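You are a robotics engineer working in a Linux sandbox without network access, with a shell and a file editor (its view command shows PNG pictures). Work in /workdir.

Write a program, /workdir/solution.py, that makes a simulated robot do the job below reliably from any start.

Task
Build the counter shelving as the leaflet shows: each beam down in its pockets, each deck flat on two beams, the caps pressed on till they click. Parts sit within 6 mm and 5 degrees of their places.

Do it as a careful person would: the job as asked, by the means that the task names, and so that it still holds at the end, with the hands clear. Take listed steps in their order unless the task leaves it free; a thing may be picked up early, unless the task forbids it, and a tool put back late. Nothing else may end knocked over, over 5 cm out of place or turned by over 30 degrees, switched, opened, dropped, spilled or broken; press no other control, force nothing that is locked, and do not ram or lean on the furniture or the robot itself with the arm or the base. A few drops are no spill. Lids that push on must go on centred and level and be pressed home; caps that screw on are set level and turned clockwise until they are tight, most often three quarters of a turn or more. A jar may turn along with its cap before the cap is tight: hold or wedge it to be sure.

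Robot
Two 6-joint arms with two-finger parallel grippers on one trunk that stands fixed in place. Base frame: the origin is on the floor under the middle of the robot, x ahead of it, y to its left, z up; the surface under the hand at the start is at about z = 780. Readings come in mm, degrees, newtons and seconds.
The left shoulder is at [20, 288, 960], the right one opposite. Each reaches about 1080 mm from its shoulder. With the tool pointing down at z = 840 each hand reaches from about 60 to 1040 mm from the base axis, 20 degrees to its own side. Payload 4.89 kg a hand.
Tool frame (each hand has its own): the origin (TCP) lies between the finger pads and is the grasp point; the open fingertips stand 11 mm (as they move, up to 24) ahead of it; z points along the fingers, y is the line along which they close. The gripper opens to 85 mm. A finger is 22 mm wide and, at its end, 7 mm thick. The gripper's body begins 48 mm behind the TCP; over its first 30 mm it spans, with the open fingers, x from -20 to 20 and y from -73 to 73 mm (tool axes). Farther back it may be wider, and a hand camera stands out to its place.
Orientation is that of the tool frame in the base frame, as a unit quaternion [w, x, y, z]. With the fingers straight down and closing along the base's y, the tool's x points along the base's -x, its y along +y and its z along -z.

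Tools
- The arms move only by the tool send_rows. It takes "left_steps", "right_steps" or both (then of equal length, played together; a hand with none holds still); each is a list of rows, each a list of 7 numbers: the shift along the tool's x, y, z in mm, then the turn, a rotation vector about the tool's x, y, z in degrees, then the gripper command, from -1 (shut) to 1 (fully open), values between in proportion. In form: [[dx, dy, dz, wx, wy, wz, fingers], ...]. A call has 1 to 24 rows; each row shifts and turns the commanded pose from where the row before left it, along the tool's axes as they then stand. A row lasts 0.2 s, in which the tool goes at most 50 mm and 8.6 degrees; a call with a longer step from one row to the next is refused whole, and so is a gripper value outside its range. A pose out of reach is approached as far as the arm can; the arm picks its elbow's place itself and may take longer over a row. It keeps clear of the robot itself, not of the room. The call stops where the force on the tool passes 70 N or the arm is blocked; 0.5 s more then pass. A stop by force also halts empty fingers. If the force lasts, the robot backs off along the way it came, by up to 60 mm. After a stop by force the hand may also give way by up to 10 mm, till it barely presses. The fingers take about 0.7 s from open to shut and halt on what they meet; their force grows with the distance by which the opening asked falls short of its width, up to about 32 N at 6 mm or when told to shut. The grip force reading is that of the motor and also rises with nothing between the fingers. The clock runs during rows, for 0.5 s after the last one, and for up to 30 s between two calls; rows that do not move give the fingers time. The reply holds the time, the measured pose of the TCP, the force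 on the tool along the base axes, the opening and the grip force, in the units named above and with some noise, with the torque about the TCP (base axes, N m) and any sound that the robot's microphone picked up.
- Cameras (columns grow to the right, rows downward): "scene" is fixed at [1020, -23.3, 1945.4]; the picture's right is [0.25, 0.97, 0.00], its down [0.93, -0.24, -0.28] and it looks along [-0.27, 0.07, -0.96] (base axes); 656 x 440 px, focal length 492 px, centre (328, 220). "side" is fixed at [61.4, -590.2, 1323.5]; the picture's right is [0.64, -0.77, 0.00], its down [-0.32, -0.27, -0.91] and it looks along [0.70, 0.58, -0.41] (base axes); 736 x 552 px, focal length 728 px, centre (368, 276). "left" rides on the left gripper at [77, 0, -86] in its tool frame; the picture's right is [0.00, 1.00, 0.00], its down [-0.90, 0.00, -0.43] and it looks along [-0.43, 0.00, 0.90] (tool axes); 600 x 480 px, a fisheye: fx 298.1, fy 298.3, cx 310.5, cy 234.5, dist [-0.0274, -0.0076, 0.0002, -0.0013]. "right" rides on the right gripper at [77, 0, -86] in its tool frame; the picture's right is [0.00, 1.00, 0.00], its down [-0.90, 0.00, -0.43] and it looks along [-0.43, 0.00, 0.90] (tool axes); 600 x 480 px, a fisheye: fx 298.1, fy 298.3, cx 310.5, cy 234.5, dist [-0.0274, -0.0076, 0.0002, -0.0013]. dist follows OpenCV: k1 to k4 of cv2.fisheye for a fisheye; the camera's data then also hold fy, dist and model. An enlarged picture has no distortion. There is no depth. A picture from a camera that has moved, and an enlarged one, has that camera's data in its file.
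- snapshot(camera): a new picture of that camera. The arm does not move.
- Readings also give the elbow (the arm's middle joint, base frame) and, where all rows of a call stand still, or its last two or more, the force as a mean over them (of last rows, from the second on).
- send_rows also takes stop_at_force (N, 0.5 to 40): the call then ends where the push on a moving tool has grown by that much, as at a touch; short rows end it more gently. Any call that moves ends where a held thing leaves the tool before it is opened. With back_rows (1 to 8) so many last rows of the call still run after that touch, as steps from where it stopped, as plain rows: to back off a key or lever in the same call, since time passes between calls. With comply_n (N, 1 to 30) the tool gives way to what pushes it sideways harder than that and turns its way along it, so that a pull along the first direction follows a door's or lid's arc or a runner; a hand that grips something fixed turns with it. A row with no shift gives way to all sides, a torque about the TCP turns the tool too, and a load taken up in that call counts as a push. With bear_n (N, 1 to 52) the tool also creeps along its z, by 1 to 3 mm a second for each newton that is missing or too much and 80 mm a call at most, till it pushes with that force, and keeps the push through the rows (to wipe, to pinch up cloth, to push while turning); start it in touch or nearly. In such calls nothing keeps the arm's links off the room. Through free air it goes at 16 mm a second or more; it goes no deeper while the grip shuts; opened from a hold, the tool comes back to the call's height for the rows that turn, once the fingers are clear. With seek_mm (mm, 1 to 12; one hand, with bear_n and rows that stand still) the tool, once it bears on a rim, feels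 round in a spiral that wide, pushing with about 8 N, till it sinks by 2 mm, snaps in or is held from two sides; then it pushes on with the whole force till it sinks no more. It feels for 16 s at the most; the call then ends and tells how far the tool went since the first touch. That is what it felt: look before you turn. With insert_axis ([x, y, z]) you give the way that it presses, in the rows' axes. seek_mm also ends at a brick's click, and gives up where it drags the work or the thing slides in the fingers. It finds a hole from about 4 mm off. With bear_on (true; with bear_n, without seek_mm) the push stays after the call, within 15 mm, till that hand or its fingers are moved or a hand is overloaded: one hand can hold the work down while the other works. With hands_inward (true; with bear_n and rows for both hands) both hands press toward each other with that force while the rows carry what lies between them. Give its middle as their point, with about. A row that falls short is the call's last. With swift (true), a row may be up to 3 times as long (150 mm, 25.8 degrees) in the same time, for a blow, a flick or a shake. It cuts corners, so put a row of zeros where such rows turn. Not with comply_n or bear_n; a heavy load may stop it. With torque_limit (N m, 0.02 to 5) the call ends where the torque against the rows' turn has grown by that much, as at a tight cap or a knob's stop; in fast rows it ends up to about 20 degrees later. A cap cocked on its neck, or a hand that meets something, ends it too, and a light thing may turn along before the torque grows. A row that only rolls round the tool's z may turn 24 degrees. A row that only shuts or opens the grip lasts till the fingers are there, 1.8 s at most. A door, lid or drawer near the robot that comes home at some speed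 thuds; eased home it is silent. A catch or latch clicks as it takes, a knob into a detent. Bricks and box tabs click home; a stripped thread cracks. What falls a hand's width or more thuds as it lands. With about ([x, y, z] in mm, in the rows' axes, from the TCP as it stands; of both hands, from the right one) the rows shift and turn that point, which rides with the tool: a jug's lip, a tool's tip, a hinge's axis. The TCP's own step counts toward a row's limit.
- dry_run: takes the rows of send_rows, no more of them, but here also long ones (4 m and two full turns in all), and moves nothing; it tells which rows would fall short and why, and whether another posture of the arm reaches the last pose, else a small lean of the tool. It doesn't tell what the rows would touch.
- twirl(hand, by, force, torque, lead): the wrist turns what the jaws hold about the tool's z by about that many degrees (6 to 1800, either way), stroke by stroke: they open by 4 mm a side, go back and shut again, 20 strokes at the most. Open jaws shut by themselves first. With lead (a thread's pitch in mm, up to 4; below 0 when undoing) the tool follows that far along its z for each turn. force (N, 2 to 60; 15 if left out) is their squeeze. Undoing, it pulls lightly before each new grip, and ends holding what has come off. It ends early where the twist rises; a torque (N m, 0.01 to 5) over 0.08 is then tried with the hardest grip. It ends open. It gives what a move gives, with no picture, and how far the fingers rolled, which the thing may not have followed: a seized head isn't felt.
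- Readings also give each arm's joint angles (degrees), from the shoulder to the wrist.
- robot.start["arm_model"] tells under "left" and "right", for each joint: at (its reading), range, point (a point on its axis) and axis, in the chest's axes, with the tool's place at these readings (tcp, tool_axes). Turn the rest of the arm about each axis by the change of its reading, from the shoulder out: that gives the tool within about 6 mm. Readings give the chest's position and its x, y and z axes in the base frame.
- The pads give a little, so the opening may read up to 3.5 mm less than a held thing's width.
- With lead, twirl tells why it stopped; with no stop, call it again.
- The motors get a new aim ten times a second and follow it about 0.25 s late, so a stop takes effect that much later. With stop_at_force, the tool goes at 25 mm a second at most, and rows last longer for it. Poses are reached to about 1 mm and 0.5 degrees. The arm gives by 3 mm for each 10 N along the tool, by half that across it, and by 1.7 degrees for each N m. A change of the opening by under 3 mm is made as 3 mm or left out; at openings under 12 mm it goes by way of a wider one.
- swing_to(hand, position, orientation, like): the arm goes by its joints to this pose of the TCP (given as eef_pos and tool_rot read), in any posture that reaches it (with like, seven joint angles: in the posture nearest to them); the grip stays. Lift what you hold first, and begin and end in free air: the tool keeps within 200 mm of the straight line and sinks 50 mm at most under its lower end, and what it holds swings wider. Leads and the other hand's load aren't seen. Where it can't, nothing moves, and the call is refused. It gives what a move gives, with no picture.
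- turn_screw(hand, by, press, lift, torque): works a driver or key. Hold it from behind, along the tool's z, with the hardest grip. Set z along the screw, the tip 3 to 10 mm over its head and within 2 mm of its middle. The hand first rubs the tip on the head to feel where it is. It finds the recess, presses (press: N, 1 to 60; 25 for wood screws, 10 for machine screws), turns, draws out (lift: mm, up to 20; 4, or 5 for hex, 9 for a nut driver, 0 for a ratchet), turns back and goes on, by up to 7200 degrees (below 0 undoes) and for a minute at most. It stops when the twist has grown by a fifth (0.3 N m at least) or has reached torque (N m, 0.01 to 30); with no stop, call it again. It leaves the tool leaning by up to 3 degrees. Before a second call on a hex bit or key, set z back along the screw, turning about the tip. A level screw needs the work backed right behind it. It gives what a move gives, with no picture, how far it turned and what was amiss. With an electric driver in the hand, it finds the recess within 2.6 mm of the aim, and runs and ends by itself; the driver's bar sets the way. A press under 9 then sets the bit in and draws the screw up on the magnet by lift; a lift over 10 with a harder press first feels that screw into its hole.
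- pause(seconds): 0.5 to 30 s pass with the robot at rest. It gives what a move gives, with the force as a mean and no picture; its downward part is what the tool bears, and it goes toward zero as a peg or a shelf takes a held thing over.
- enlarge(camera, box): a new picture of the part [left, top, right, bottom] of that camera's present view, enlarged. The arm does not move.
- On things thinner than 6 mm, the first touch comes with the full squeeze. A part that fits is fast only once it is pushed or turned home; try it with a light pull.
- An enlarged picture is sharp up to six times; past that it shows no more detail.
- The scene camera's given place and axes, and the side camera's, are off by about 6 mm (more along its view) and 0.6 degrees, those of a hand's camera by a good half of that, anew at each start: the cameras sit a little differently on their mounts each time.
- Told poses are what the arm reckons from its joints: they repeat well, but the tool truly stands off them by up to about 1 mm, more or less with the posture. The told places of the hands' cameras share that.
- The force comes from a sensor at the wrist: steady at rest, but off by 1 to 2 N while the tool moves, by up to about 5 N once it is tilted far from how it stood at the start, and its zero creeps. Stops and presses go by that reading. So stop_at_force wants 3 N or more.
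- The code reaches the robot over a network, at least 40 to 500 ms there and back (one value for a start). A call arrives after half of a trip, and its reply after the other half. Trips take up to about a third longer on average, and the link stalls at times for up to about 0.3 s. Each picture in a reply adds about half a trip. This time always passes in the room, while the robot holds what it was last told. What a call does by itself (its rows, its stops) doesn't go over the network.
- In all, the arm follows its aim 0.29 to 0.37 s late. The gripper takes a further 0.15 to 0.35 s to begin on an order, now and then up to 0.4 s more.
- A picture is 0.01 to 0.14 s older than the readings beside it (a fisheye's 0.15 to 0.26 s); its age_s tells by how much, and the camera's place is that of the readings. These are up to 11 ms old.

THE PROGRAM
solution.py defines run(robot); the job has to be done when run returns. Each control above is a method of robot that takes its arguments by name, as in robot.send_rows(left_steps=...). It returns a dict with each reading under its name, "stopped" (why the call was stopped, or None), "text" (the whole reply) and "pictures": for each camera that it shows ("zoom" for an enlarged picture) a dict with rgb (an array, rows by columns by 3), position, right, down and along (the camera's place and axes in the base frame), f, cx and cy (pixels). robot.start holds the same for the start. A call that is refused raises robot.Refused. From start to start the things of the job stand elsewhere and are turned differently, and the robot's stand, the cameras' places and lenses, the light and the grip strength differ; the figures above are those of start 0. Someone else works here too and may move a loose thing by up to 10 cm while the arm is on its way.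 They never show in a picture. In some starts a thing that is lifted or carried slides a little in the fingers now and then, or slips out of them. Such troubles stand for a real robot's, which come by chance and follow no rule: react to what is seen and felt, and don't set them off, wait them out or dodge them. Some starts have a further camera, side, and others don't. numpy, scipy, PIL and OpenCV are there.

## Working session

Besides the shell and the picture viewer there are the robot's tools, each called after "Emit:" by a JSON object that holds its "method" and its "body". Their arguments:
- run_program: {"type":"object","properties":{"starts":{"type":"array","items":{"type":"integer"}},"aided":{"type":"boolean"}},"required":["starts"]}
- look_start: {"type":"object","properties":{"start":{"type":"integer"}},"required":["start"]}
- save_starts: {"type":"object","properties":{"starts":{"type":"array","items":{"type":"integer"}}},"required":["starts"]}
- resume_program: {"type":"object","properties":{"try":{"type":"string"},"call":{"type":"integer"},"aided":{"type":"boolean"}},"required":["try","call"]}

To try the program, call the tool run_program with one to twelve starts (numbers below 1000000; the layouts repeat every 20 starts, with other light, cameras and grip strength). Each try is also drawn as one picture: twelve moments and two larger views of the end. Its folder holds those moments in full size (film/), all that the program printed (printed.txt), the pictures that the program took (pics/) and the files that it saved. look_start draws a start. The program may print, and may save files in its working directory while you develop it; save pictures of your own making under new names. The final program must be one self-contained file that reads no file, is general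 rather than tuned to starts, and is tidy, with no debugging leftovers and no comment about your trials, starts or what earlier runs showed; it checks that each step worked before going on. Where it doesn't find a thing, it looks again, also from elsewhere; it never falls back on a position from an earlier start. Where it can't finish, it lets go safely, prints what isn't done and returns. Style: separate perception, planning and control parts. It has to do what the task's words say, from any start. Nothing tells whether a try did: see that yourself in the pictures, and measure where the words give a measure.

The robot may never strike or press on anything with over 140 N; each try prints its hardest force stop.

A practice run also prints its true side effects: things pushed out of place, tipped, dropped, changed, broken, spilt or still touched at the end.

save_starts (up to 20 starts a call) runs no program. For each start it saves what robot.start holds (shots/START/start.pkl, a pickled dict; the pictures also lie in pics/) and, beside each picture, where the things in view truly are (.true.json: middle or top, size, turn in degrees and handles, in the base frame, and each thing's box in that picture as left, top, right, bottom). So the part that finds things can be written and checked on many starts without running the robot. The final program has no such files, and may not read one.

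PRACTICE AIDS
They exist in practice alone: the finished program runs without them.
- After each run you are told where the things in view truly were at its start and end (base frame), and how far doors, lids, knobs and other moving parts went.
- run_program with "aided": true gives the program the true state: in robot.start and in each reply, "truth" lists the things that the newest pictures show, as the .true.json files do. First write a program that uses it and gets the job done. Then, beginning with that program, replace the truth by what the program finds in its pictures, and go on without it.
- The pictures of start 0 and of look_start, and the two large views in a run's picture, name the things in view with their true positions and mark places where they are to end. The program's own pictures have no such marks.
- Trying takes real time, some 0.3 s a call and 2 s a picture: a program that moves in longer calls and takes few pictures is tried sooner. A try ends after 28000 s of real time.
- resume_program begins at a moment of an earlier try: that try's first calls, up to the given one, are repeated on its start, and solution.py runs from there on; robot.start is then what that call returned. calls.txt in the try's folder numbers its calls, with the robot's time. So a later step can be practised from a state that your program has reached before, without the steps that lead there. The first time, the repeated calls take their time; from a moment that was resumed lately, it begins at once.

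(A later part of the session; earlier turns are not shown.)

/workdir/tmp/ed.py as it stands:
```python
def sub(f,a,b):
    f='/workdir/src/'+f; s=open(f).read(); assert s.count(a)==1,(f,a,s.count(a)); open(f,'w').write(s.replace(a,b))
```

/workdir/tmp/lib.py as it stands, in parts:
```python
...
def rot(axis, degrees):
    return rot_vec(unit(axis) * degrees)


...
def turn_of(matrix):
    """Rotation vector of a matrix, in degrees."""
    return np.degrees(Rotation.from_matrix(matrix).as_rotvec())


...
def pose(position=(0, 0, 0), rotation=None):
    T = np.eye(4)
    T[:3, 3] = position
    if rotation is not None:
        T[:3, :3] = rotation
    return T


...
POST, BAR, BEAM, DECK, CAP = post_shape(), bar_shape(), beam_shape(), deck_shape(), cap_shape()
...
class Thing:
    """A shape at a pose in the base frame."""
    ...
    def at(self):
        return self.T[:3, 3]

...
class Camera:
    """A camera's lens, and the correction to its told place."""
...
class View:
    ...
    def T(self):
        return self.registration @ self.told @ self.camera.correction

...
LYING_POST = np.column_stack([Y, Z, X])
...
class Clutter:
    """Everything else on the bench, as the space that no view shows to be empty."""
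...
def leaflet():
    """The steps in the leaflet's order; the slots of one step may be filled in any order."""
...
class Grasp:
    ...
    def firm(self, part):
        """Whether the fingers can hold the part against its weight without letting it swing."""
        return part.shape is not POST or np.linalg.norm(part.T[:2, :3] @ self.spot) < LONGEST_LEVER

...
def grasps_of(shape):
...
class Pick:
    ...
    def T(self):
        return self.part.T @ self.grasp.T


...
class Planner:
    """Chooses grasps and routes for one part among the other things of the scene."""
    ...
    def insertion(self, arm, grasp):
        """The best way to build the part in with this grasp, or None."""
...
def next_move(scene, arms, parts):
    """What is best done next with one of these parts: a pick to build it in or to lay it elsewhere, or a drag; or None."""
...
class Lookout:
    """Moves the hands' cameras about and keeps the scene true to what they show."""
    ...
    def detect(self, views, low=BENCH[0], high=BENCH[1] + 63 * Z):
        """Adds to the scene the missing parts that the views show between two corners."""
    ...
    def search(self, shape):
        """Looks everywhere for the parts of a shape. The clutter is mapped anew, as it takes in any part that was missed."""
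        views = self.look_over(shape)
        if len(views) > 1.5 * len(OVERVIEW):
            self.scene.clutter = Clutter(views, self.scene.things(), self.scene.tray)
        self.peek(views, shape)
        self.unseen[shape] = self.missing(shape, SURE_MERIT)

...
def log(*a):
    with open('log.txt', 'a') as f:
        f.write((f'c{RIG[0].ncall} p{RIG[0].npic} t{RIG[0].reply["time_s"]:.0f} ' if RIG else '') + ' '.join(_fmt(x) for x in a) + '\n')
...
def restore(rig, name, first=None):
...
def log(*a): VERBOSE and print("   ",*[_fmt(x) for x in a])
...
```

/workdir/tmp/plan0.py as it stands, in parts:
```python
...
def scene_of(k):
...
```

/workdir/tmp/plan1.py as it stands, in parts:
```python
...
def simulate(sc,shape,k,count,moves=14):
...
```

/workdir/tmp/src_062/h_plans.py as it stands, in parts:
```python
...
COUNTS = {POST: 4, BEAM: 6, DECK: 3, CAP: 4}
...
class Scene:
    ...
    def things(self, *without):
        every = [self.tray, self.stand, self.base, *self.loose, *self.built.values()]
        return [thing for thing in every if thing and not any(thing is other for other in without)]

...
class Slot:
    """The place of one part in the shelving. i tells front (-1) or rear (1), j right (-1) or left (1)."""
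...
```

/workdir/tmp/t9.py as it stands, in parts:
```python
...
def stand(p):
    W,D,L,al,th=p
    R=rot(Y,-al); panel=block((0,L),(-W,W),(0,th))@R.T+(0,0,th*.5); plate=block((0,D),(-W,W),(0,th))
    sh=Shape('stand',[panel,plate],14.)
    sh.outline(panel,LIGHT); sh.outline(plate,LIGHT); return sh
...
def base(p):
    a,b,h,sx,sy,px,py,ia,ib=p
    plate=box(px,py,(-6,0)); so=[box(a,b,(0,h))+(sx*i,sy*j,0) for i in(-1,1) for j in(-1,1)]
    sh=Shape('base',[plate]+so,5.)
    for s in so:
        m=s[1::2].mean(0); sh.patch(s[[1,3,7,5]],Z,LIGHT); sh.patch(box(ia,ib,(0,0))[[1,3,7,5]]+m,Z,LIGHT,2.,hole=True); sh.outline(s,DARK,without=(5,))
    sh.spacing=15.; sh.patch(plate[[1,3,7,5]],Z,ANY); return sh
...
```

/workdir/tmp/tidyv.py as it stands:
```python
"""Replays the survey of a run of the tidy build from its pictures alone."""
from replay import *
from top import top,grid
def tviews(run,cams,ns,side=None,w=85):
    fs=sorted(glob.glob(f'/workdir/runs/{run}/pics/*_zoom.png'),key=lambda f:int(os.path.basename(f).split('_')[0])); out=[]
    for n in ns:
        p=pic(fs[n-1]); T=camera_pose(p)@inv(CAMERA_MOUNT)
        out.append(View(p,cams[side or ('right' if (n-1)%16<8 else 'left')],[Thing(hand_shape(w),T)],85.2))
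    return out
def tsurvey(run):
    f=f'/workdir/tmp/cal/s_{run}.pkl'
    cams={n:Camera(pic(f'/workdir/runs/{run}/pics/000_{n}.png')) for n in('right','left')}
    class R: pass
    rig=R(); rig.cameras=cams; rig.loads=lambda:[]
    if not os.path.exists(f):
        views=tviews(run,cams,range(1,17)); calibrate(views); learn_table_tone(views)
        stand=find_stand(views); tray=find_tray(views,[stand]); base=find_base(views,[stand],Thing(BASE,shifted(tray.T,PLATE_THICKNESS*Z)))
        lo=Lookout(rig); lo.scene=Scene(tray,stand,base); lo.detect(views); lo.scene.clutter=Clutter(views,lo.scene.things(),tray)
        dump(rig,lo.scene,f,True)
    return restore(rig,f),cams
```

View /workdir/tmp/m2.png

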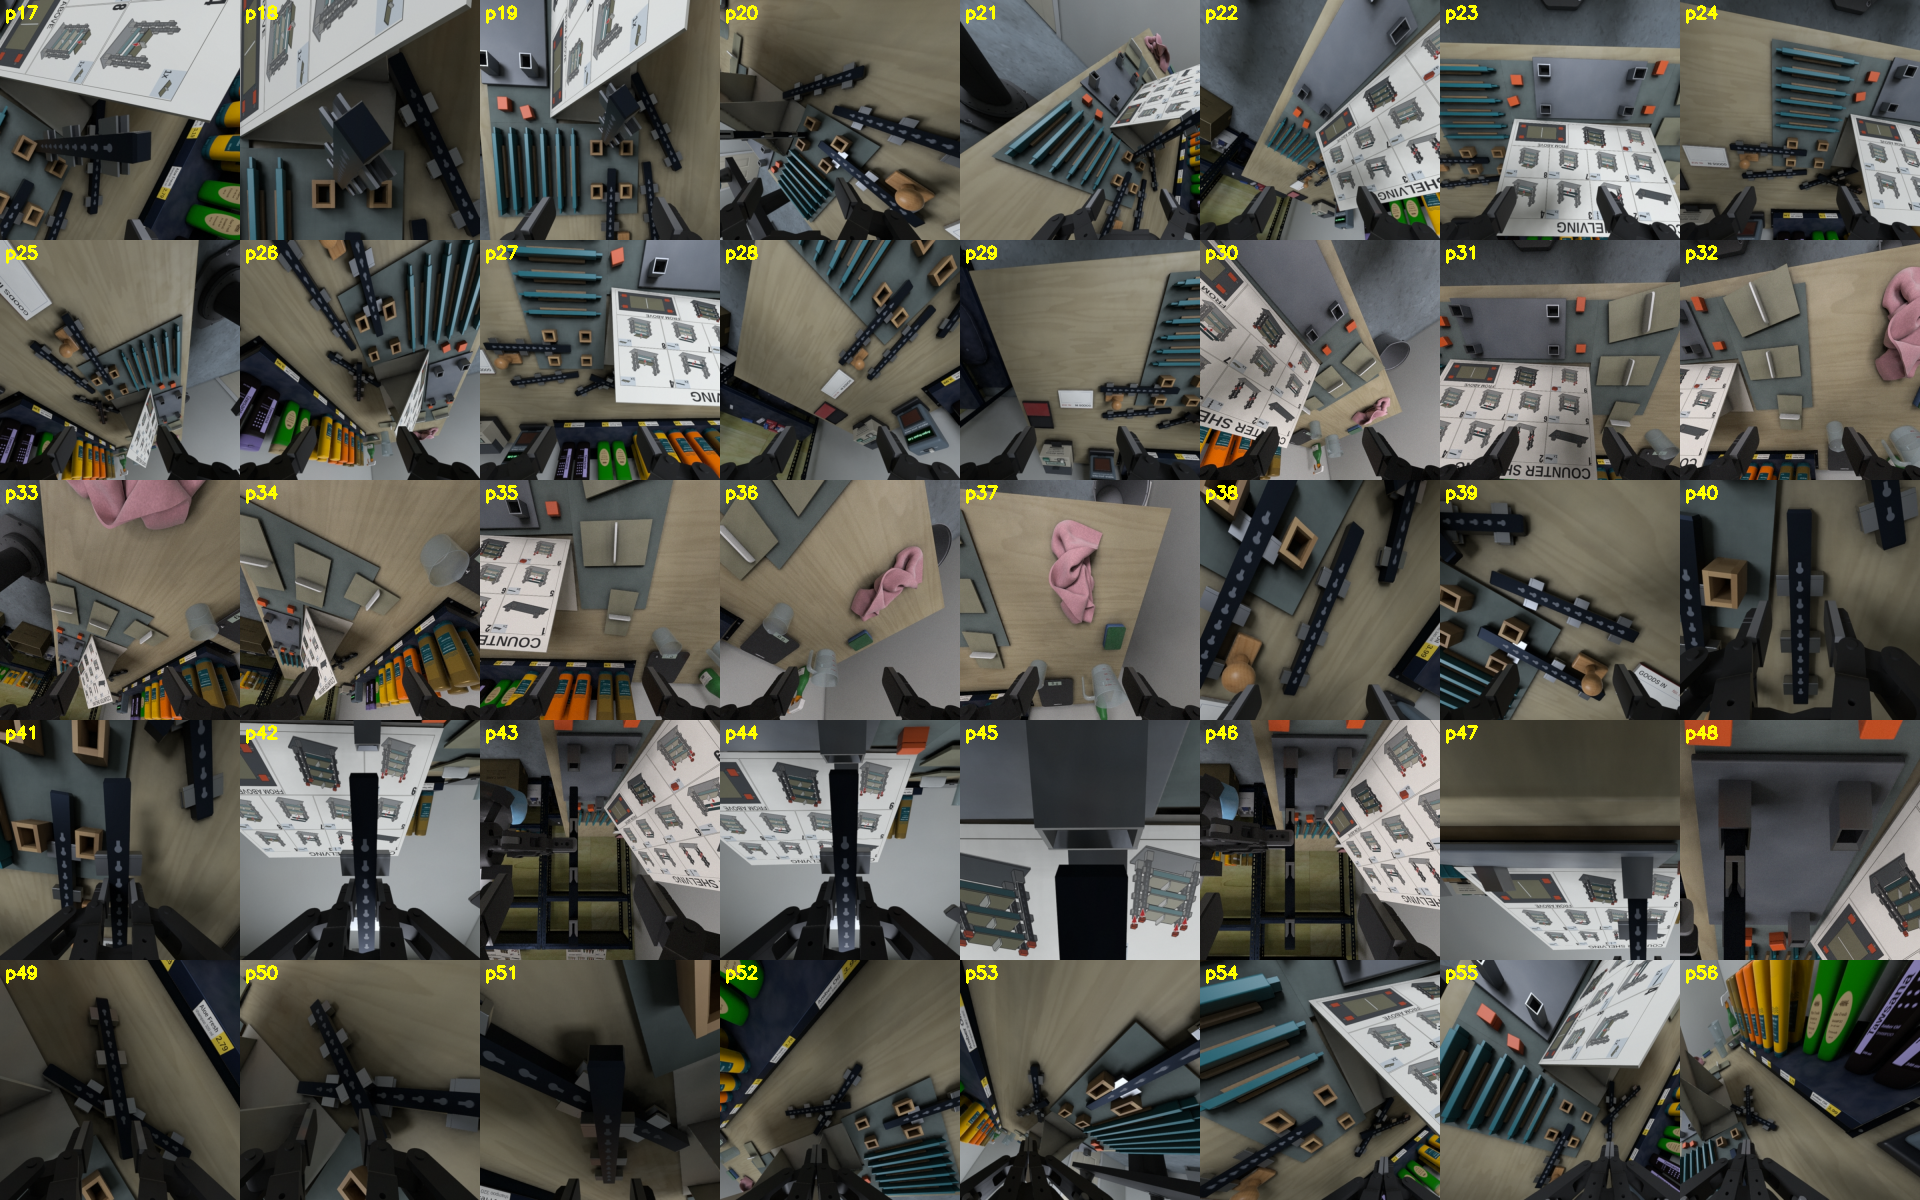

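```bash
cd /workdir/tmp; export OMP_NUM_THREADS=1; cat > y8.py <<'E'
from tidyv import *
from multiprocessing import Pool
def flat_ok(sc,built,open_):
    sc.built={s:Thing(POST,sc.base.T@s.local) for s in built}
    post=Thing(POST,pose((785,-521,787),rot(Z,60)@LYING_POST))
    pl=Planner(sc,post,ARMS); pl.slots=[open_]
    gs=[g for g in grasps_of(POST) if g.width==20 and g.firm(post)]
    return ''.join(a.side[0]+str(sum(bool(pl.insertion(a,g)) for g in gs)).ljust(4) for a in ARMS)
def job(k):
    if k=='305':
        cams={n:Camera(pic(f'/workdir/runs/062_start305/pics/000_{n}.png')) for n in('right','left')}
        class R: pass
        rig=R(); rig.cameras=cams; rig.loads=lambda:[]
        sc=restore(rig,'/workdir/tmp/cal/y6.pkl')
    else: sc=scene_of(k)
    sc.loose=[p for p in sc.loose if p.shape is not POST]
    RL,RR,FL,FR=leaflet()[0]
    return f'{k} y{sc.base.at[1]:.0f} pitch {turn_of(sc.stand.T[:3,:3])[1]:.0f} | RL empty {flat_ok(sc,[],RL)} RL|FR,RR {flat_ok(sc,[FR,RR],RL)} RL|all {flat_ok(sc,[FL,FR,RR],RL)} | RR|RL {flat_ok(sc,[RL],RR)} RR|RL,FL {flat_ok(sc,[RL,FL],RR)} RR|all {flat_ok(sc,[RL,FL,FR],RR)} | FL|all {flat_ok(sc,[RL,RR,FR],FL)} FR|all {flat_ok(sc,[RL,RR,FL],FR)}'
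if __name__=='__main__':
    cv2.setNumThreads(1)
    for m in Pool(2).imap(job,['305']+[k for k in KS if k!=14]): print(m,flush=True)
E
timeout 570 python3 y8.py
```

```text
305 y44 pitch 3 | RL empty r150 l116  RL|FR,RR r150 l116  RL|all r0   l0    | RR|RL r160 l150  RR|RL,FL r160 l150  RR|all r0   l0    | FL|all r198 l130  FR|all r162 l210 
0 y99 pitch 0 | RL empty r150 l96   RL|FR,RR r150 l96   RL|all r0   l2    | RR|RL r152 l150  RR|RL,FL r152 l150  RR|all r0   l0    | FL|all r180 l84   FR|all r186 l186 
1 y51 pitch 87 | RL empty r150 l136  RL|FR,RR r150 l136  RL|all r0   l6    | RR|RL r136 l150  RR|RL,FL r136 l150  RR|all r0   l0    | FL|all r210 l132  FR|all r162 l210 
2 y50 pitch 87 | RL empty r150 l136  RL|FR,RR r150 l136  RL|all r0   l0    | RR|RL r136 l150  RR|RL,FL r136 l150  RR|all r0   l0    | FL|all r210 l130  FR|all r162 l210 
3 y100 pitch 87 | RL empty r150 l98   RL|FR,RR r150 l98   RL|all r0   l4    | RR|RL r150 l150  RR|RL,FL r150 l150  RR|all r0   l0    | FL|all r198 l94   FR|all r186 l186 
4 y49 pitch 0 | RL empty r150 l136  RL|FR,RR r150 l136  RL|all r0   l0    | RR|RL r160 l150  RR|RL,FL r160 l150  RR|all r0   l0    | FL|all r210 l128  FR|all r162 l210 
5 y50 pitch 3 | RL empty r150 l116  RL|FR,RR r150 l116  RL|all r0   l0    | RR|RL r160 l150  RR|RL,FL r160 l150  RR|all r0   l0    | FL|all r198 l128  FR|all r162 l210 
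6 y49 pitch -0 | RL empty r150 l136  RL|FR,RR r150 l136  RL|all r0   l0    | RR|RL r160 l150  RR|RL,FL r160 l150  RR|all r0   l0    | FL|all r198 l130  FR|all r162 l210 
7 y100 pitch 87 | RL empty r150 l98   RL|FR,RR r150 l98   RL|all r0   l4    | RR|RL r150 l150  RR|RL,FL r150 l150  RR|all r0   l0    | FL|all r198 l106  FR|all r186 l186 
8 y102 pitch 0 | RL empty r150 l96   RL|FR,RR r150 l96   RL|all r0   l2    | RR|RL r150 l150  RR|RL,FL r150 l150  RR|all r0   l0    | FL|all r186 l90   FR|all r186 l186 
9 y49 pitch 0 | RL empty r150 l136  RL|FR,RR r150 l136  RL|all r0   l0    | RR|RL r160 l150  RR|RL,FL r160 l150  RR|all r0   l0    | FL|all r210 l128  FR|all r162 l210 
10 y-51 pitch 0 | RL empty r150 l160  RL|FR,RR r150 l160  RL|all r0   l0    | RR|RL r136 l150  RR|RL,FL r136 l150  RR|all r0   l0    | FL|all r210 l162  FR|all r128 l210 
11 y50 pitch 2 | RL empty r150 l128  RL|FR,RR r150 l128  RL|all r0   l0    | RR|RL r150 l150  RR|RL,FL r150 l150  RR|all r0   l0    | FL|all r210 l128  FR|all r162 l210 
12 y-51 pitch 1 | RL empty r150 l136  RL|FR,RR r150 l136  RL|all r0   l0    | RR|RL r136 l150  RR|RL,FL r136 l150  RR|all r0   l0    | FL|all r210 l162  FR|all r130 l210 
13 y51 pitch 0 | RL empty r150 l128  RL|FR,RR r150 l128  RL|all r0   l0    | RR|RL r136 l150  RR|RL,FL r136 l150  RR|all r0   l0    | FL|all r210 l138  FR|all r186 l210 
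15 y-50 pitch 85 | RL empty r150 l136  RL|FR,RR r150 l136  RL|all r0   l0    | RR|RL r136 l150  RR|RL,FL r136 l150  RR|all r0   l0    | FL|all r210 l162  FR|all r128 l210 
16 y50 pitch 0 | RL empty r150 l128  RL|FR,RR r150 l128  RL|all r0   l0    | RR|RL r136 l150  RR|RL,FL r136 l150  RR|all r0   l0    | FL|all r210 l138  FR|all r186 l210 
17 y150 pitch 0 | RL empty r150 l98   RL|FR,RR r148 l98   RL|all r0   l6    | RR|RL r150 l156  RR|RL,FL r150 l156  RR|all r0   l0    | FL|all r174 l84   FR|all r210 l162 
18 y150 pitch 0 | RL empty r150 l98   RL|FR,RR r148 l98   RL|all r0   l6    | RR|RL r150 l152  RR|RL,FL r150 l152  RR|all r0   l0    | FL|all r174 l82   FR|all r210 l162 
19 y49 pitch 85 | RL empty r150 l136  RL|FR,RR r150 l136  RL|all r0   l0    | RR|RL r136 l150  RR|RL,FL r136 l150  RR|all r0   l0    | FL|all r210 l128  FR|all r162 l210 
```

```bash
cd /workdir; python3 - <<'E'
import glob,re,os
from collections import Counter
C=Counter()
for f in sorted(glob.glob('runs/0[3-6]*_start*/log.txt')):
    seq=[]
    for l in open(f):
        m=re.search(r'SEATED (front|rear) (left|right) post',l)
        if m:
            s=(m[1][0]+m[2][0]).upper()
            if s not in seq: seq.append(s)
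    if not seq: continue
    bad=any(s[0]=='F' and 'R'+s[1] not in seq[:k] for k,s in enumerate(seq))
    C[' '.join(seq)]+=1
    if bad: print(f.split('/')[1],seq)
print(C.most_common())
E
grep -n "open_slots\|\.slots" src/*.py; cat tmp/plan1.py
```

```text
033_start105 ['FL']
040_start105 ['FL', 'FR']
043_start159 ['FR']
[('RL RR FL FR', 45), ('RL RR FL', 8), ('RL FL RR FR', 4), ('FL', 1), ('FL FR', 1), ('FR', 1), ('RL RR FR FL', 1), ('RR RL FL FR', 1), ('RR RL FR FL', 1)]
src/h_plans.py:36:    def open_slots(self, *shapes):
src/h_plans.py:46:        slot, *others = self.open_slots()
src/h_plans.py:285:        self.slots = [slot for slot in scene.open_slots(part.shape) if not any(scene.sits_in(other, slot) for other in scene.loose if other is not part)]
src/h_plans.py:372:        for slot in (slot for slot in self.slots if self.scene.sits_in(self.part, slot)):
src/h_plans.py:402:            for rank, slot in enumerate(self.slots):
src/p_job.py:48:        if not self.scene.open_slots():
src/p_job.py:53:                return self.fetch(self.scene.open_slots()[0].shape)
src/p_job.py:152:        due = self.scene.open_slots()[0].shape is arm.load.shape and self.insertions < 2
from top import *
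def simulate(sc,shape,k,count,moves=14):
    msg=f'== {k} {shape.kind}:'; ims=[]
    for it in range(moves):
        if not count: break
        t0=time.time(); parts=[t for t in sc.loose if t.shape is shape]
        mv=next_move(sc,ARMS,parts) or next_move(sc,ARMS,in_the_way(sc,parts))
        if not mv: msg+=f' STUCK {[say(p) for p in parts]} {time.time()-t0:.0f}s'; ims.append(top(sc,title=f'{k} stuck',S=.3)[0]); break
        if isinstance(mv,Pick):
            pl=Planner(sc,mv.part,ARMS); g=mv.grasp; pc=mv.part.shape is shape and pl.insertion(mv.arm,g)
            if pc:
                msg+=f' direct {mv.arm.side[0]} c{mv.cost:.0f} {time.time()-t0:.0f}s;'
                sc.loose.remove(mv.part); sc.built[pc.slot]=Thing(shape,pc.poses[-1]); count-=1; continue
            pc=pl.staging(mv.arm,g)
            msg+=f' STAGE {mv.part.shape.kind} c{mv.cost:.0f} {time.time()-t0:.0f}s;'
            mv.part.T=pc.poses[-1]; continue
        dr=mv; z=dr.tools[0][:3,2]
        msg+=f' {"PRESS" if dr.pressed else "PUSH"} {dr.arm.side[0]} n{len(dr.tools)-1} az{math.degrees(math.atan2(z[1],z[0])):.0f} p{math.degrees(math.asin(-z[2])):.0f} {time.time()-t0:.0f}s;'
        im,px=top(sc,[Thing(dr.part.shape,dr.end)],title=f'{k} {"press" if dr.pressed else "push"}',S=.3); a,b,c=px([apply(dr.tools[0],22*Z),apply(dr.tools[-1],22*Z),apply(dr.tools[0],-120*Z)])
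        cv2.line(im,tuple(a),tuple(b),(0,0,255),2,cv2.LINE_AA,4); cv2.line(im,tuple(a),tuple(c),(0,200,255),2,cv2.LINE_AA,4); ims.append(im)
        dr.part.T=dr.end; sc.drag_goals[dr.part]=dr.goals
    return msg,ims
def job(k): return simulate(scene_of(k),POST,k,4)
if __name__=='__main__':
    from multiprocessing import Pool
    cv2.setNumThreads(1); ims=[]
    for m,i in Pool(2).imap(job,[int(a) for a in sys.argv[1:]] or [k for k in KS if k!=14]): print(m,flush=True); ims+=i
    cv2.imwrite('m1.png',grid(ims,4))
```

```bash
cd /workdir/tmp; export OMP_NUM_THREADS=1; cat > y9.py <<'E'
from tidyv import *
from plan1 import simulate
run='062_start305'
sc,cams=tsurvey(run)
sc.loose=[p for p in sc.loose if p.shape is not POST]
views=tviews(run,cams,range(23,30),'right')+tviews(run,cams,range(30,38),'left')
class R: pass
rig=R(); rig.cameras=cams; rig.loads=lambda:[]; rig.shaken=True; rig.stirred=[]
lo=Lookout(rig); lo.scene=sc
lo.detect(views); sc.clutter=Clutter(views,sc.things(),sc.tray)
posts=[p for p in sc.loose if p.shape is POST]
print([say(p) for p in posts],[str(s) for s in sc.open_slots()])
mv=next_move(sc,ARMS,posts); print(type(mv).__name__,say(mv.part),round(mv.cost))
if isinstance(mv,Pick):
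    pl=Planner(sc,mv.part,ARMS); g=mv.grasp
    print('w',g.width,'z',g.spot[2],'tilt',round(math.degrees(math.asin(-g.T[2,2]))))
    for s in leaflet()[0]:
        pl.slots=[s]; pl.insertions={}; p=pl.insertion(mv.arm,g); print('  ',s,p and round(p.cost,1))
sc.loose.remove(min(posts,key=lambda p:math.dist(p.at,(864,-398,798))))
print(simulate(sc,POST,305,3,10)[0],[str(s) for s in sc.built])
E
echo BEFORE; timeout 250 python3 y9.py
python3 - <<'E'
from ed import sub
sub('h_plans.py','''    def open_slots(self, *shapes):
        """The empty slots of the leaflet's first unfinished step, or of the first that takes one of these shapes."""
        steps = ([slot for slot in step if slot not in self.built and slot.shape in (shapes or COUNTS)] for step in leaflet())
''','''    def is_open(self, slot):
        """Whether a slot waits to be filled. A front post keeps the hand from the socket behind it, so that one comes first."""
        too_early = slot.shape is POST and slot.i < 0 and Slot(POST, 1, slot.j) not in self.built
        return slot not in self.built and not too_early

    def open_slots(self, *shapes):
        """The open slots of the leaflet's first unfinished step, or of the first that takes one of these shapes."""
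        steps = ([slot for slot in step if self.is_open(slot) and slot.shape in (shapes or COUNTS)] for step in leaflet())
''')
E
./lib.sh; echo AFTER; timeout 300 python3 y9.py
```

```text
BEFORE
['[ 865 -398  798] az-91 el-0 roll0', '[ 972 -382  786] az-82 el-0 roll1', '[ 981 -166  789] az-62 el-1 roll4', '[1004 -103  798] az67 el-5 roll4'] ['rear left post', 'rear right post', 'front left post', 'front right post']
Pick [ 972 -382  786] az-82 el-0 roll1 36
w 20 z -28.0 tilt -15
   rear left post None
   rear right post None
   front left post 10.4
   front right post None
== 305 post: direct r c36 0s; STAGE post c58 3s; direct r c15 1s; direct r c89 1s; ['front left post', 'rear right post', 'front right post']
AFTER
['[ 865 -398  798] az-91 el-0 roll0', '[ 972 -382  786] az-82 el-0 roll1', '[ 981 -166  789] az-62 el-1 roll4', '[1004 -103  798] az67 el-5 roll4'] ['rear left post', 'rear right post']
Pick [ 972 -382  786] az-82 el-0 roll1 54
w 20 z -10.0 tilt -30
   rear left post None
   rear right post None
   front left post None
   front right post None
== 305 post: STAGE post c54 4s; direct r c8 1s; STAGE post c58 2s; direct r c8 0s; direct r c89 1s; ['rear left post', 'rear right post', 'front left post']
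```

```bash
cd /workdir/tmp; export OMP_NUM_THREADS=1; timeout 570 python3 plan1.py | cut -c1-330
```

```text
== 0 post: direct r c8 2s; direct r c78 4s; direct r c77 2s; PRESS r n6 az52 p38 12s; PRESS r n4 az68 p38 4s; PRESS r n9 az32 p38 3s; STAGE post c79 2s; direct r c8 0s;
== 1 post: direct r c10 2s; STAGE post c73 9s; direct r c18 3s; PRESS r n13 az29 p52 12s; STAGE post c78 5s; direct l c14 2s; PUSH r n6 az-6 p52 6s; direct r c8 0s;
== 2 post: direct r c4 2s; direct r c13 2s; direct r c6 0s; PRESS r n14 az29 p52 6s; PUSH r n5 az-43 p38 4s; direct r c8 0s;
== 3 post: direct r c4 1s; direct r c12 0s; PRESS r n14 az-67 p52 19s; direct r c79 1s; PRESS r n12 az-19 p52 8s; direct r c79 2s;
== 4 post: direct r c8 1s; direct l c10 1s; direct r c83 1s; PRESS r n5 az51 p38 12s; STUCK ['[1021  -99  790] az-21 el-1 roll1'] 10s
== 5 post: direct r c7 1s; direct r c25 1s; STAGE post c72 2s; direct r c6 0s; direct r c80 1s;
== 6 post: direct r c3 2s; direct r c13 2s; direct r c10 0s; direct r c93 1s;
== 7 post: direct r c11 1s; STAGE post c54 3s; direct r c12 1s; PRESS r n9 az-10 p52 12s; STAGE post c56 3s; direct r c20 1s; STUCK ['[1010   46  787] az-117 el0 roll0'] 6s
== 8 post: direct r c31 8s; direct r c74 16s; direct r c79 3s; PRESS r n3 az70 p52 10s; PRESS r n7 az33 p38 3s; PUSH r n3 az-1 p52 5s; PRESS r n3 az53 p38 5s; STAGE post c79 2s; direct r c8 0s;
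== 9 post: direct r c10 2s; direct l c13 1s; direct r c6 1s; PRESS r n14 az33 p38 12s; direct r c79 1s;
== 10 post: direct r c6 2s; direct r c8 1s; PRESS r n14 az6 p52 27s; direct r c8 0s; PRESS r n10 az45 p38 14s; STAGE post c73 4s; direct r c3 1s;
== 11 post: direct r c7 2s; direct r c16 2s; direct l c52 4s; PUSH r n5 az50 p38 13s; direct r c85 1s;
== 12 post: direct r c15 9s; direct r c46 10s; direct r c51 17s; STAGE post c82 3s; direct r c4 1s;
== 13 post: direct r c14 1s; direct l c16 1s; direct r c53 2s; PRESS r n13 az13 p38 8s; PUSH r n5 az30 p38 4s; PUSH r n7 az19 p38 3s; direct r c10 0s;
== 15 post: direct r c3 2s; direct r c10 1s; direct r c13 1s; PRESS r n13 az22 p52 6s; direct r c79 1s;
== 16 post: direct r c3 2s; direct l c27 1s; STAGE post c53 5s; direct r c20 1s; PRESS r n14 az14 p38 9s; direct r c12 0s;
== 17 post: direct r c46 1s; STAGE post c78 4s; direct r c8 0s; PRESS r n10 az87 p38 22s; STAGE post c53 2s; direct r c8 0s; PRESS r n7 az57 p38 11s; PRESS r n6 az21 p38 3s; PRESS r n7 az-0 p38 3s; PRESS r n7 az36 p52 8s; PUSH r n4 az-35 p38 4s; STAGE post c53 2s; direct r c8 0s;
== 18 post: direct r c14 11s; direct r c14 11s; direct r c40 10s; STAGE post c74 11s; direct r c4 0s;
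== 19 post: direct r c4 3s; direct r c8 2s; direct r c18 1s; STUCK ['[976  20 787] az-84 el0 roll0'] 8s
```

```bash
cd /workdir; export OMP_NUM_THREADS=1; python3 tmp/final.py; diff solution.py tmp/solution_062.py; cp solution.py tmp/solution_063.py; rm -rf tmp/src_063; cp -r src tmp/src_063; python3 -c "import solution; print('ok')"
```

```text
unused arg along_level target
unused arg attitudes way
unused arg hand opening
unused arg attitudes fine
3292 lines; longest 158
1416,1420d1415
<     def is_open(self, slot):
<         """Whether a slot waits to be filled. A front post keeps the hand from the socket behind it, so that one comes first."""
<         too_early = slot.shape is POST and slot.i < 0 and Slot(POST, 1, slot.j) not in self.built
<         return slot not in self.built and not too_early
< 
1422,1423c1417,1418
<         """The open slots of the leaflet's first unfinished step, or of the first that takes one of these shapes."""
<         steps = ([slot for slot in step if self.is_open(slot) and slot.shape in (shapes or COUNTS)] for step in leaflet())
---
>         """The empty slots of the leaflet's first unfinished step, or of the first that takes one of these shapes."""
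>         steps = ([slot for slot in step if slot not in self.built and slot.shape in (shapes or COUNTS)] for step in leaflet())
ok
```

Emit:
{"method": "run_program", "body": {"starts": [305,311,312,313,314,315]}}

```text
start 305: the program ran to its end; ended at 2075 s after 928 calls; force stops 0; side effects: none; picture: runs/063_start305/film.png
truly, at the start (base frame, mm): shelving post middle [855.0, -207.0, 913.0], turned -53.0 degrees; shelving post middle [972.0, -381.0, 787.0], turned 8.0 degrees; shelving post middle [864.0, -398.0, 798.0], turned -2.0 degrees; shelving post middle [978.0, -168.0, 789.0], turned 28.0 degrees; shelving beam middle [780.0, -280.0, 799.0], turned -90.0 degrees; shelving beam middle [747.0, -280.0, 799.0], turned -90.0 degrees; shelving beam middle [714.0, -280.0, 799.0], turned -90.0 degrees; shelving beam middle [681.0, -280.0, 799.0], turned -90.0 degrees; shelving beam middle [648.0, -280.0, 799.0], turned -90.0 degrees; shelving beam middle [615.0, -280.0, 799.0], turned -90.0 degrees; shelving deck middle [626.0, 381.0, 806.0], turned -78.0 degrees; shelving deck middle [765.0, 375.0, 806.0], turned -90.0 degrees; shelving deck middle [958.0, 401.0, 803.0], turned -7.0 degrees; post cap middle [606.0, 224.0, 797.0], turned -3.0 degrees; post cap middle [700.0, 232.0, 797.0], turned -90.0 degrees; post cap middle [635.0, -132.0, 797.0], turned -90.0 degrees
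truly, at the end (base frame, mm): shelving post middle [702.0, 153.0, 921.0], turned 89.0 degrees; shelving post middle [697.0, -66.0, 921.0], turned 89.0 degrees; shelving post middle [617.0, -65.0, 921.0], turned 89.0 degrees; shelving post middle [622.0, 155.0, 921.0], turned 88.0 degrees; shelving beam middle [700.0, 44.0, 1019.0], turned -91.0 degrees; shelving beam middle [619.0, 44.0, 944.0], turned -91.0 degrees; shelving beam middle [619.0, 44.0, 869.0], turned 89.0 degrees; shelving beam middle [700.0, 44.0, 944.0], turned -91.0 degrees; shelving beam middle [700.0, 45.0, 869.0], turned -92.0 degrees; shelving beam middle [619.0, 45.0, 1019.0], turned -91.0 degrees; shelving deck middle [660.0, 44.0, 967.0], turned -91.0 degrees; shelving deck middle [661.0, 44.0, 892.0], turned -92.0 degrees; shelving deck middle [660.0, 44.0, 1042.0], turned -91.0 degrees; post cap middle [617.0, -64.0, 1043.0], turned -91.0 degrees; post cap middle [622.0, 155.0, 1043.0], turned -91.0 degrees; post cap middle [697.0, -66.0, 1043.0], turned -92.0 degrees
The shelving is built.

start 311: the program ran to its end; ended at 2360 s after 1062 calls; force stops 0; side effects: post cap on the floor; picture: runs/063_start311/film.png
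truly, at the start (base frame, mm): shelving post middle [734.0, -228.0, 821.0], turned 90.0 degrees; shelving post middle [998.0, -196.0, 787.0], turned 19.0 degrees; shelving post middle [951.0, -247.0, 905.0], turned 103.0 degrees; shelving post middle [925.0, -378.0, 795.0], turned -96.0 degrees; shelving beam middle [768.0, -277.0, 798.0], turned -90.0 degrees; shelving beam middle [747.0, -279.0, 799.0], turned -90.0 degrees; shelving beam middle [714.0, -280.0, 799.0], turned -90.0 degrees; shelving beam middle [681.0, -280.0, 799.0], turned -90.0 degrees; shelving beam middle [648.0, -280.0, 799.0], turned -90.0 degrees; shelving beam middle [571.0, -274.0, 786.0], turned -81.0 degrees; shelving deck middle [649.0, 374.0, 806.0], turned -90.0 degrees; shelving deck middle [759.0, 375.0, 806.0], turned -89.0 degrees; shelving deck middle [947.0, 408.0, 803.0], turned -151.0 degrees; post cap middle [621.0, 249.0, 797.0], turned -87.0 degrees; post cap middle [685.0, 249.0, 797.0], turned 15.0 degrees; post cap middle [636.0, -132.0, 797.0], turned -90.0 degrees
truly, at the end (base frame, mm): shelving post middle [697.0, 158.0, 921.0], turned -91.0 degrees; shelving post middle [615.0, -61.0, 921.0], turned 90.0 degrees; shelving post middle [617.0, 159.0, 921.0], turned 89.0 degrees; shelving post middle [695.0, -61.0, 921.0], turned 90.0 degrees; shelving beam middle [616.0, 49.0, 1019.0], turned 89.0 degrees; shelving beam middle [696.0, 47.0, 1019.0], turned -91.0 degrees; shelving beam middle [616.0, 50.0, 869.0], turned -91.0 degrees; shelving beam middle [696.0, 49.0, 944.0], turned -91.0 degrees; shelving beam middle [616.0, 51.0, 944.0], turned -91.0 degrees; shelving beam middle [696.0, 49.0, 869.0], turned 89.0 degrees; shelving deck middle [656.0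, 49.0, 1042.0], turned -90.0 degrees; shelving deck middle [657.0, 48.0, 892.0], turned -91.0 degrees; shelving deck middle [656.0, 48.0, 967.0], turned -91.0 degrees; post cap middle [617.0, 159.0, 1043.0], turned -90.0 degrees; post cap middle [547.0, 242.0, 13.0], turned 58.0 degrees; post cap middle [697.0, 157.0, 1043.0], turned -90.0 degrees
Not done: front right cap

start 312: the program ran to its end; ended at 1611 s after 747 calls; force stops 0; side effects: none; picture: runs/063_start312/film.png
truly, at the start (base frame, mm): shelving post middle [715.0, -258.0, 813.0], turned 78.0 degrees; shelving post middle [805.0, -376.0, 823.0], turned 46.0 degrees; shelving post middle [968.0, -363.0, 793.0], turned -146.0 degrees; shelving post middle [936.0, -131.0, 805.0], turned -46.0 degrees; shelving beam middle [780.0, -380.0, 799.0], turned -90.0 degrees; shelving beam middle [747.0, -380.0, 799.0], turned -90.0 degrees; shelving beam middle [714.0, -380.0, 799.0], turned -90.0 degrees; shelving beam middle [681.0, -380.0, 799.0], turned -90.0 degrees; shelving beam middle [648.0, -380.0, 799.0], turned -90.0 degrees; shelving beam middle [615.0, -380.0, 799.0], turned -90.0 degrees; shelving deck middle [659.0, 259.0, 806.0], turned 92.0 degrees; shelving deck middle [765.0, 275.0, 806.0], turned -90.0 degrees; shelving deck middle [922.0, 360.0, 803.0], turned 90.0 degrees; post cap middle [580.0, 128.0, 789.0], turned -70.0 degrees; post cap middle [638.0, 127.0, 797.0], turned 152.0 degrees; post cap middle [633.0, -234.0, 797.0], turned -93.0 degrees
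truly, at the end (base frame, mm): shelving post middle [620.0, 59.0, 921.0], turned -90.0 degrees; shelving post middle [700.0, 60.0, 921.0], turned -89.0 degrees; shelving post middle [700.0, -160.0, 921.0], turned 90.0 degrees; shelving post middle [619.0, -160.0, 921.0], turned -90.0 degrees; shelving beam middle [700.0, -49.0, 1019.0], turned -90.0 degrees; shelving beam middle [620.0, -50.0, 944.0], turned -90.0 degrees; shelving beam middle [700.0, -50.0, 944.0], turned -90.0 degrees; shelving beam middle [620.0, -50.0, 869.0], turned 90.0 degrees; shelving beam middle [700.0, -49.0, 869.0], turned -90.0 degrees; shelving beam middle [619.0, -50.0, 1019.0], turned -90.0 degrees; shelving deck middle [661.0, -50.0, 967.0], turned 90.0 degrees; shelving deck middle [661.0, -50.0, 1042.0], turned -90.0 degrees; shelving deck middle [661.0, -50.0, 892.0], turned 90.0 degrees; post cap middle [619.0, -159.0, 1043.0], turned -91.0 degrees; post cap middle [620.0, 59.0, 1043.0], turned -90.0 degrees; post cap middle [700.0, 60.0, 1043.0], turned -89.0 degrees
The shelving is built.

start 313: the program ran to its end; ended at 1695 s after 794 calls; force stops 0; side effects: none; picture: runs/063_start313/film.png
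truly, at the start (base frame, mm): shelving post middle [974.0, -208.0, 913.0], turned -74.0 degrees; shelving post middle [918.0, -394.0, 795.0], turned 128.0 degrees; shelving post middle [1036.0, -100.0, 789.0], turned 44.0 degrees; shelving post middle [811.0, -187.0, 816.0], turned -122.0 degrees; shelving beam middle [830.0, -280.0, 799.0], turned -90.0 degrees; shelving beam middle [797.0, -280.0, 799.0], turned -90.0 degrees; shelving beam middle [764.0, -280.0, 799.0], turned -90.0 degrees; shelving beam middle [731.0, -280.0, 799.0], turned -90.0 degrees; shelving beam middle [698.0, -280.0, 799.0], turned -90.0 degrees; shelving beam middle [665.0, -280.0, 799.0], turned -90.0 degrees; shelving deck middle [699.0, 375.0, 806.0], turned -90.0 degrees; shelving deck middle [815.0, 375.0, 806.0], turned -90.0 degrees; shelving deck middle [968.0, 359.0, 803.0], turned 166.0 degrees; post cap middle [624.0, 246.0, 790.0], turned 78.0 degrees; post cap middle [698.0, 236.0, 797.0], turned -88.0 degrees; post cap middle [680.0, -131.0, 797.0], turned -102.0 degrees
truly, at the end (base frame, mm): shelving post middle [749.0, 159.0, 921.0], turned -91.0 degrees; shelving post middle [669.0, 160.0, 921.0], turned 89.0 degrees; shelving post middle [667.0, -60.0, 921.0], turned 90.0 degrees; shelving post middle [747.0, -60.0, 921.0], turned 89.0 degrees; shelving beam middle [748.0, 50.0, 869.0], turned -90.0 degrees; shelving beam middle [668.0, 50.0, 944.0], turned -90.0 degrees; shelving beam middle [668.0, 50.0, 869.0], turned 89.0 degrees; shelving beam middle [748.0, 50.0, 1019.0], turned 89.0 degrees; shelving beam middle [748.0, 48.0, 944.0], turned 89.0 degrees; shelving beam middle [668.0, 50.0, 1019.0], turned 90.0 degrees; shelving deck middle [709.0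, 49.0, 892.0], turned -91.0 degrees; shelving deck middle [709.0, 50.0, 967.0], turned -91.0 degrees; shelving deck middle [708.0, 50.0, 1042.0], turned -90.0 degrees; post cap middle [669.0, 160.0, 1043.0], turned -90.0 degrees; post cap middle [749.0, 158.0, 1043.0], turned -91.0 degrees; post cap middle [747.0, -60.0, 1043.0], turned 89.0 degrees
The shelving is built.

start 314: the program ran to its end; ended at 2663 s after 1158 calls; force stops 1, the hardest at 70 N; side effects: none; picture: runs/063_start314/film.png
truly, at the start (base frame, mm): shelving post middle [972.0, -374.0, 791.0], turned 16.0 degrees; shelving post middle [766.0, -185.0, 819.0], turned -1.0 degrees; shelving post middle [992.0, -86.0, 789.0], turned -152.0 degrees; shelving post middle [964.0, -220.0, 793.0], turned 34.0 degrees; shelving beam middle [780.0, -280.0, 799.0], turned -90.0 degrees; shelving beam middle [747.0, -280.0, 799.0], turned -90.0 degrees; shelving beam middle [714.0, -280.0, 799.0], turned -90.0 degrees; shelving beam middle [681.0, -280.0, 799.0], turned -90.0 degrees; shelving beam middle [648.0, -280.0, 799.0], turned -90.0 degrees; shelving beam middle [615.0, -280.0, 799.0], turned -90.0 degrees; shelving deck middle [649.0, 375.0, 806.0], turned -90.0 degrees; shelving deck middle [765.0, 375.0, 806.0], turned -90.0 degrees; shelving deck middle [961.0, 411.0, 803.0], turned 24.0 degrees; post cap middle [622.0, 235.0, 797.0], turned 30.0 degrees; post cap middle [681.0, 253.0, 797.0], turned 155.0 degrees; post cap middle [635.0, -132.0, 797.0], turned -90.0 degrees
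truly, at the end (base frame, mm): shelving post middle [698.0, -60.0, 921.0], turned 90.0 degrees; shelving post middle [618.0, -60.0, 921.0], turned 90.0 degrees; shelving post middle [619.0, 160.0, 921.0], turned 90.0 degrees; shelving post middle [699.0, 159.0, 921.0], turned 90.0 degrees; shelving beam middle [699.0, 49.0, 1019.0], turned -90.0 degrees; shelving beam middle [698.0, 50.0, 869.0], turned -90.0 degrees; shelving beam middle [698.0, 49.0, 944.0], turned -90.0 degrees; shelving beam middle [619.0, 50.0, 944.0], turned -90.0 degrees; shelving beam middle [618.0, 49.0, 869.0], turned 90.0 degrees; shelving beam middle [618.0, 51.0, 1019.0], turned -90.0 degrees; shelving deck middle [659.0, 50.0, 967.0], turned -90.0 degrees; shelving deck middle [659.0, 49.0, 892.0], turned -91.0 degrees; shelving deck middle [660.0, 50.0, 1042.0], turned 90.0 degrees; post cap middle [699.0, 158.0, 1061.0], turned -90.0 degrees; post cap middle [699.0, 158.0, 1043.0], turned 90.0 degrees; post cap middle [618.0, 159.0, 1043.0], turned -90.0 degrees
Not done: front right cap

start 315: the program ran to its end; ended at 1514 s after 722 calls; force stops 0; side effects: none; picture: runs/063_start315/film.png
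truly, at the start (base frame, mm): shelving post middle [853.0, -243.0, 808.0], turned 120.0 degrees; shelving post middle [815.0, -403.0, 824.0], turned 47.0 degrees; shelving post middle [714.0, -412.0, 817.0], turned 68.0 degrees; shelving post middle [1003.0, -198.0, 787.0], turned -3.0 degrees; shelving beam middle [780.0, -380.0, 799.0], turned -90.0 degrees; shelving beam middle [747.0, -380.0, 799.0], turned -90.0 degrees; shelving beam middle [714.0, -380.0, 799.0], turned -90.0 degrees; shelving beam middle [681.0, -380.0, 799.0], turned -90.0 degrees; shelving beam middle [648.0, -380.0, 799.0], turned -90.0 degrees; shelving beam middle [615.0, -380.0, 799.0], turned -90.0 degrees; shelving deck middle [646.0, 275.0, 806.0], turned -90.0 degrees; shelving deck middle [767.0, 368.0, 803.0], turned -78.0 degrees; shelving deck middle [949.0, 282.0, 803.0], turned -28.0 degrees; post cap middle [633.0, 132.0, 797.0], turned -90.0 degrees; post cap middle [671.0, 144.0, 797.0], turned -47.0 degrees; post cap middle [634.0, -232.0, 797.0], turned -90.0 degrees
truly, at the end (base frame, mm): shelving post middle [697.0, 59.0, 921.0], turned -90.0 degrees; shelving post middle [697.0, -160.0, 921.0], turned -90.0 degrees; shelving post middle [617.0, 59.0, 921.0], turned -90.0 degrees; shelving post middle [617.0, -160.0, 921.0], turned 90.0 degrees; shelving beam middle [697.0, -51.0, 1019.0], turned -90.0 degrees; shelving beam middle [697.0, -49.0, 869.0], turned 90.0 degrees; shelving beam middle [697.0, -51.0, 944.0], turned -90.0 degrees; shelving beam middle [617.0, -51.0, 944.0], turned -90.0 degrees; shelving beam middle [617.0, -51.0, 869.0], turned 90.0 degrees; shelving beam middle [617.0, -49.0, 1019.0], turned -90.0 degrees; shelving deck middle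 [658.0, -51.0, 1042.0], turned -90.0 degrees; shelving deck middle [658.0, -51.0, 892.0], turned -90.0 degrees; shelving deck middle [658.0, -51.0, 967.0], turned -90.0 degrees; post cap middle [617.0, 59.0, 1043.0], turned -90.0 degrees; post cap middle [696.0, -160.0, 1043.0], turned 90.0 degrees; post cap middle [697.0, 59.0, 1043.0], turned -90.0 degrees
The shelving is built.
```

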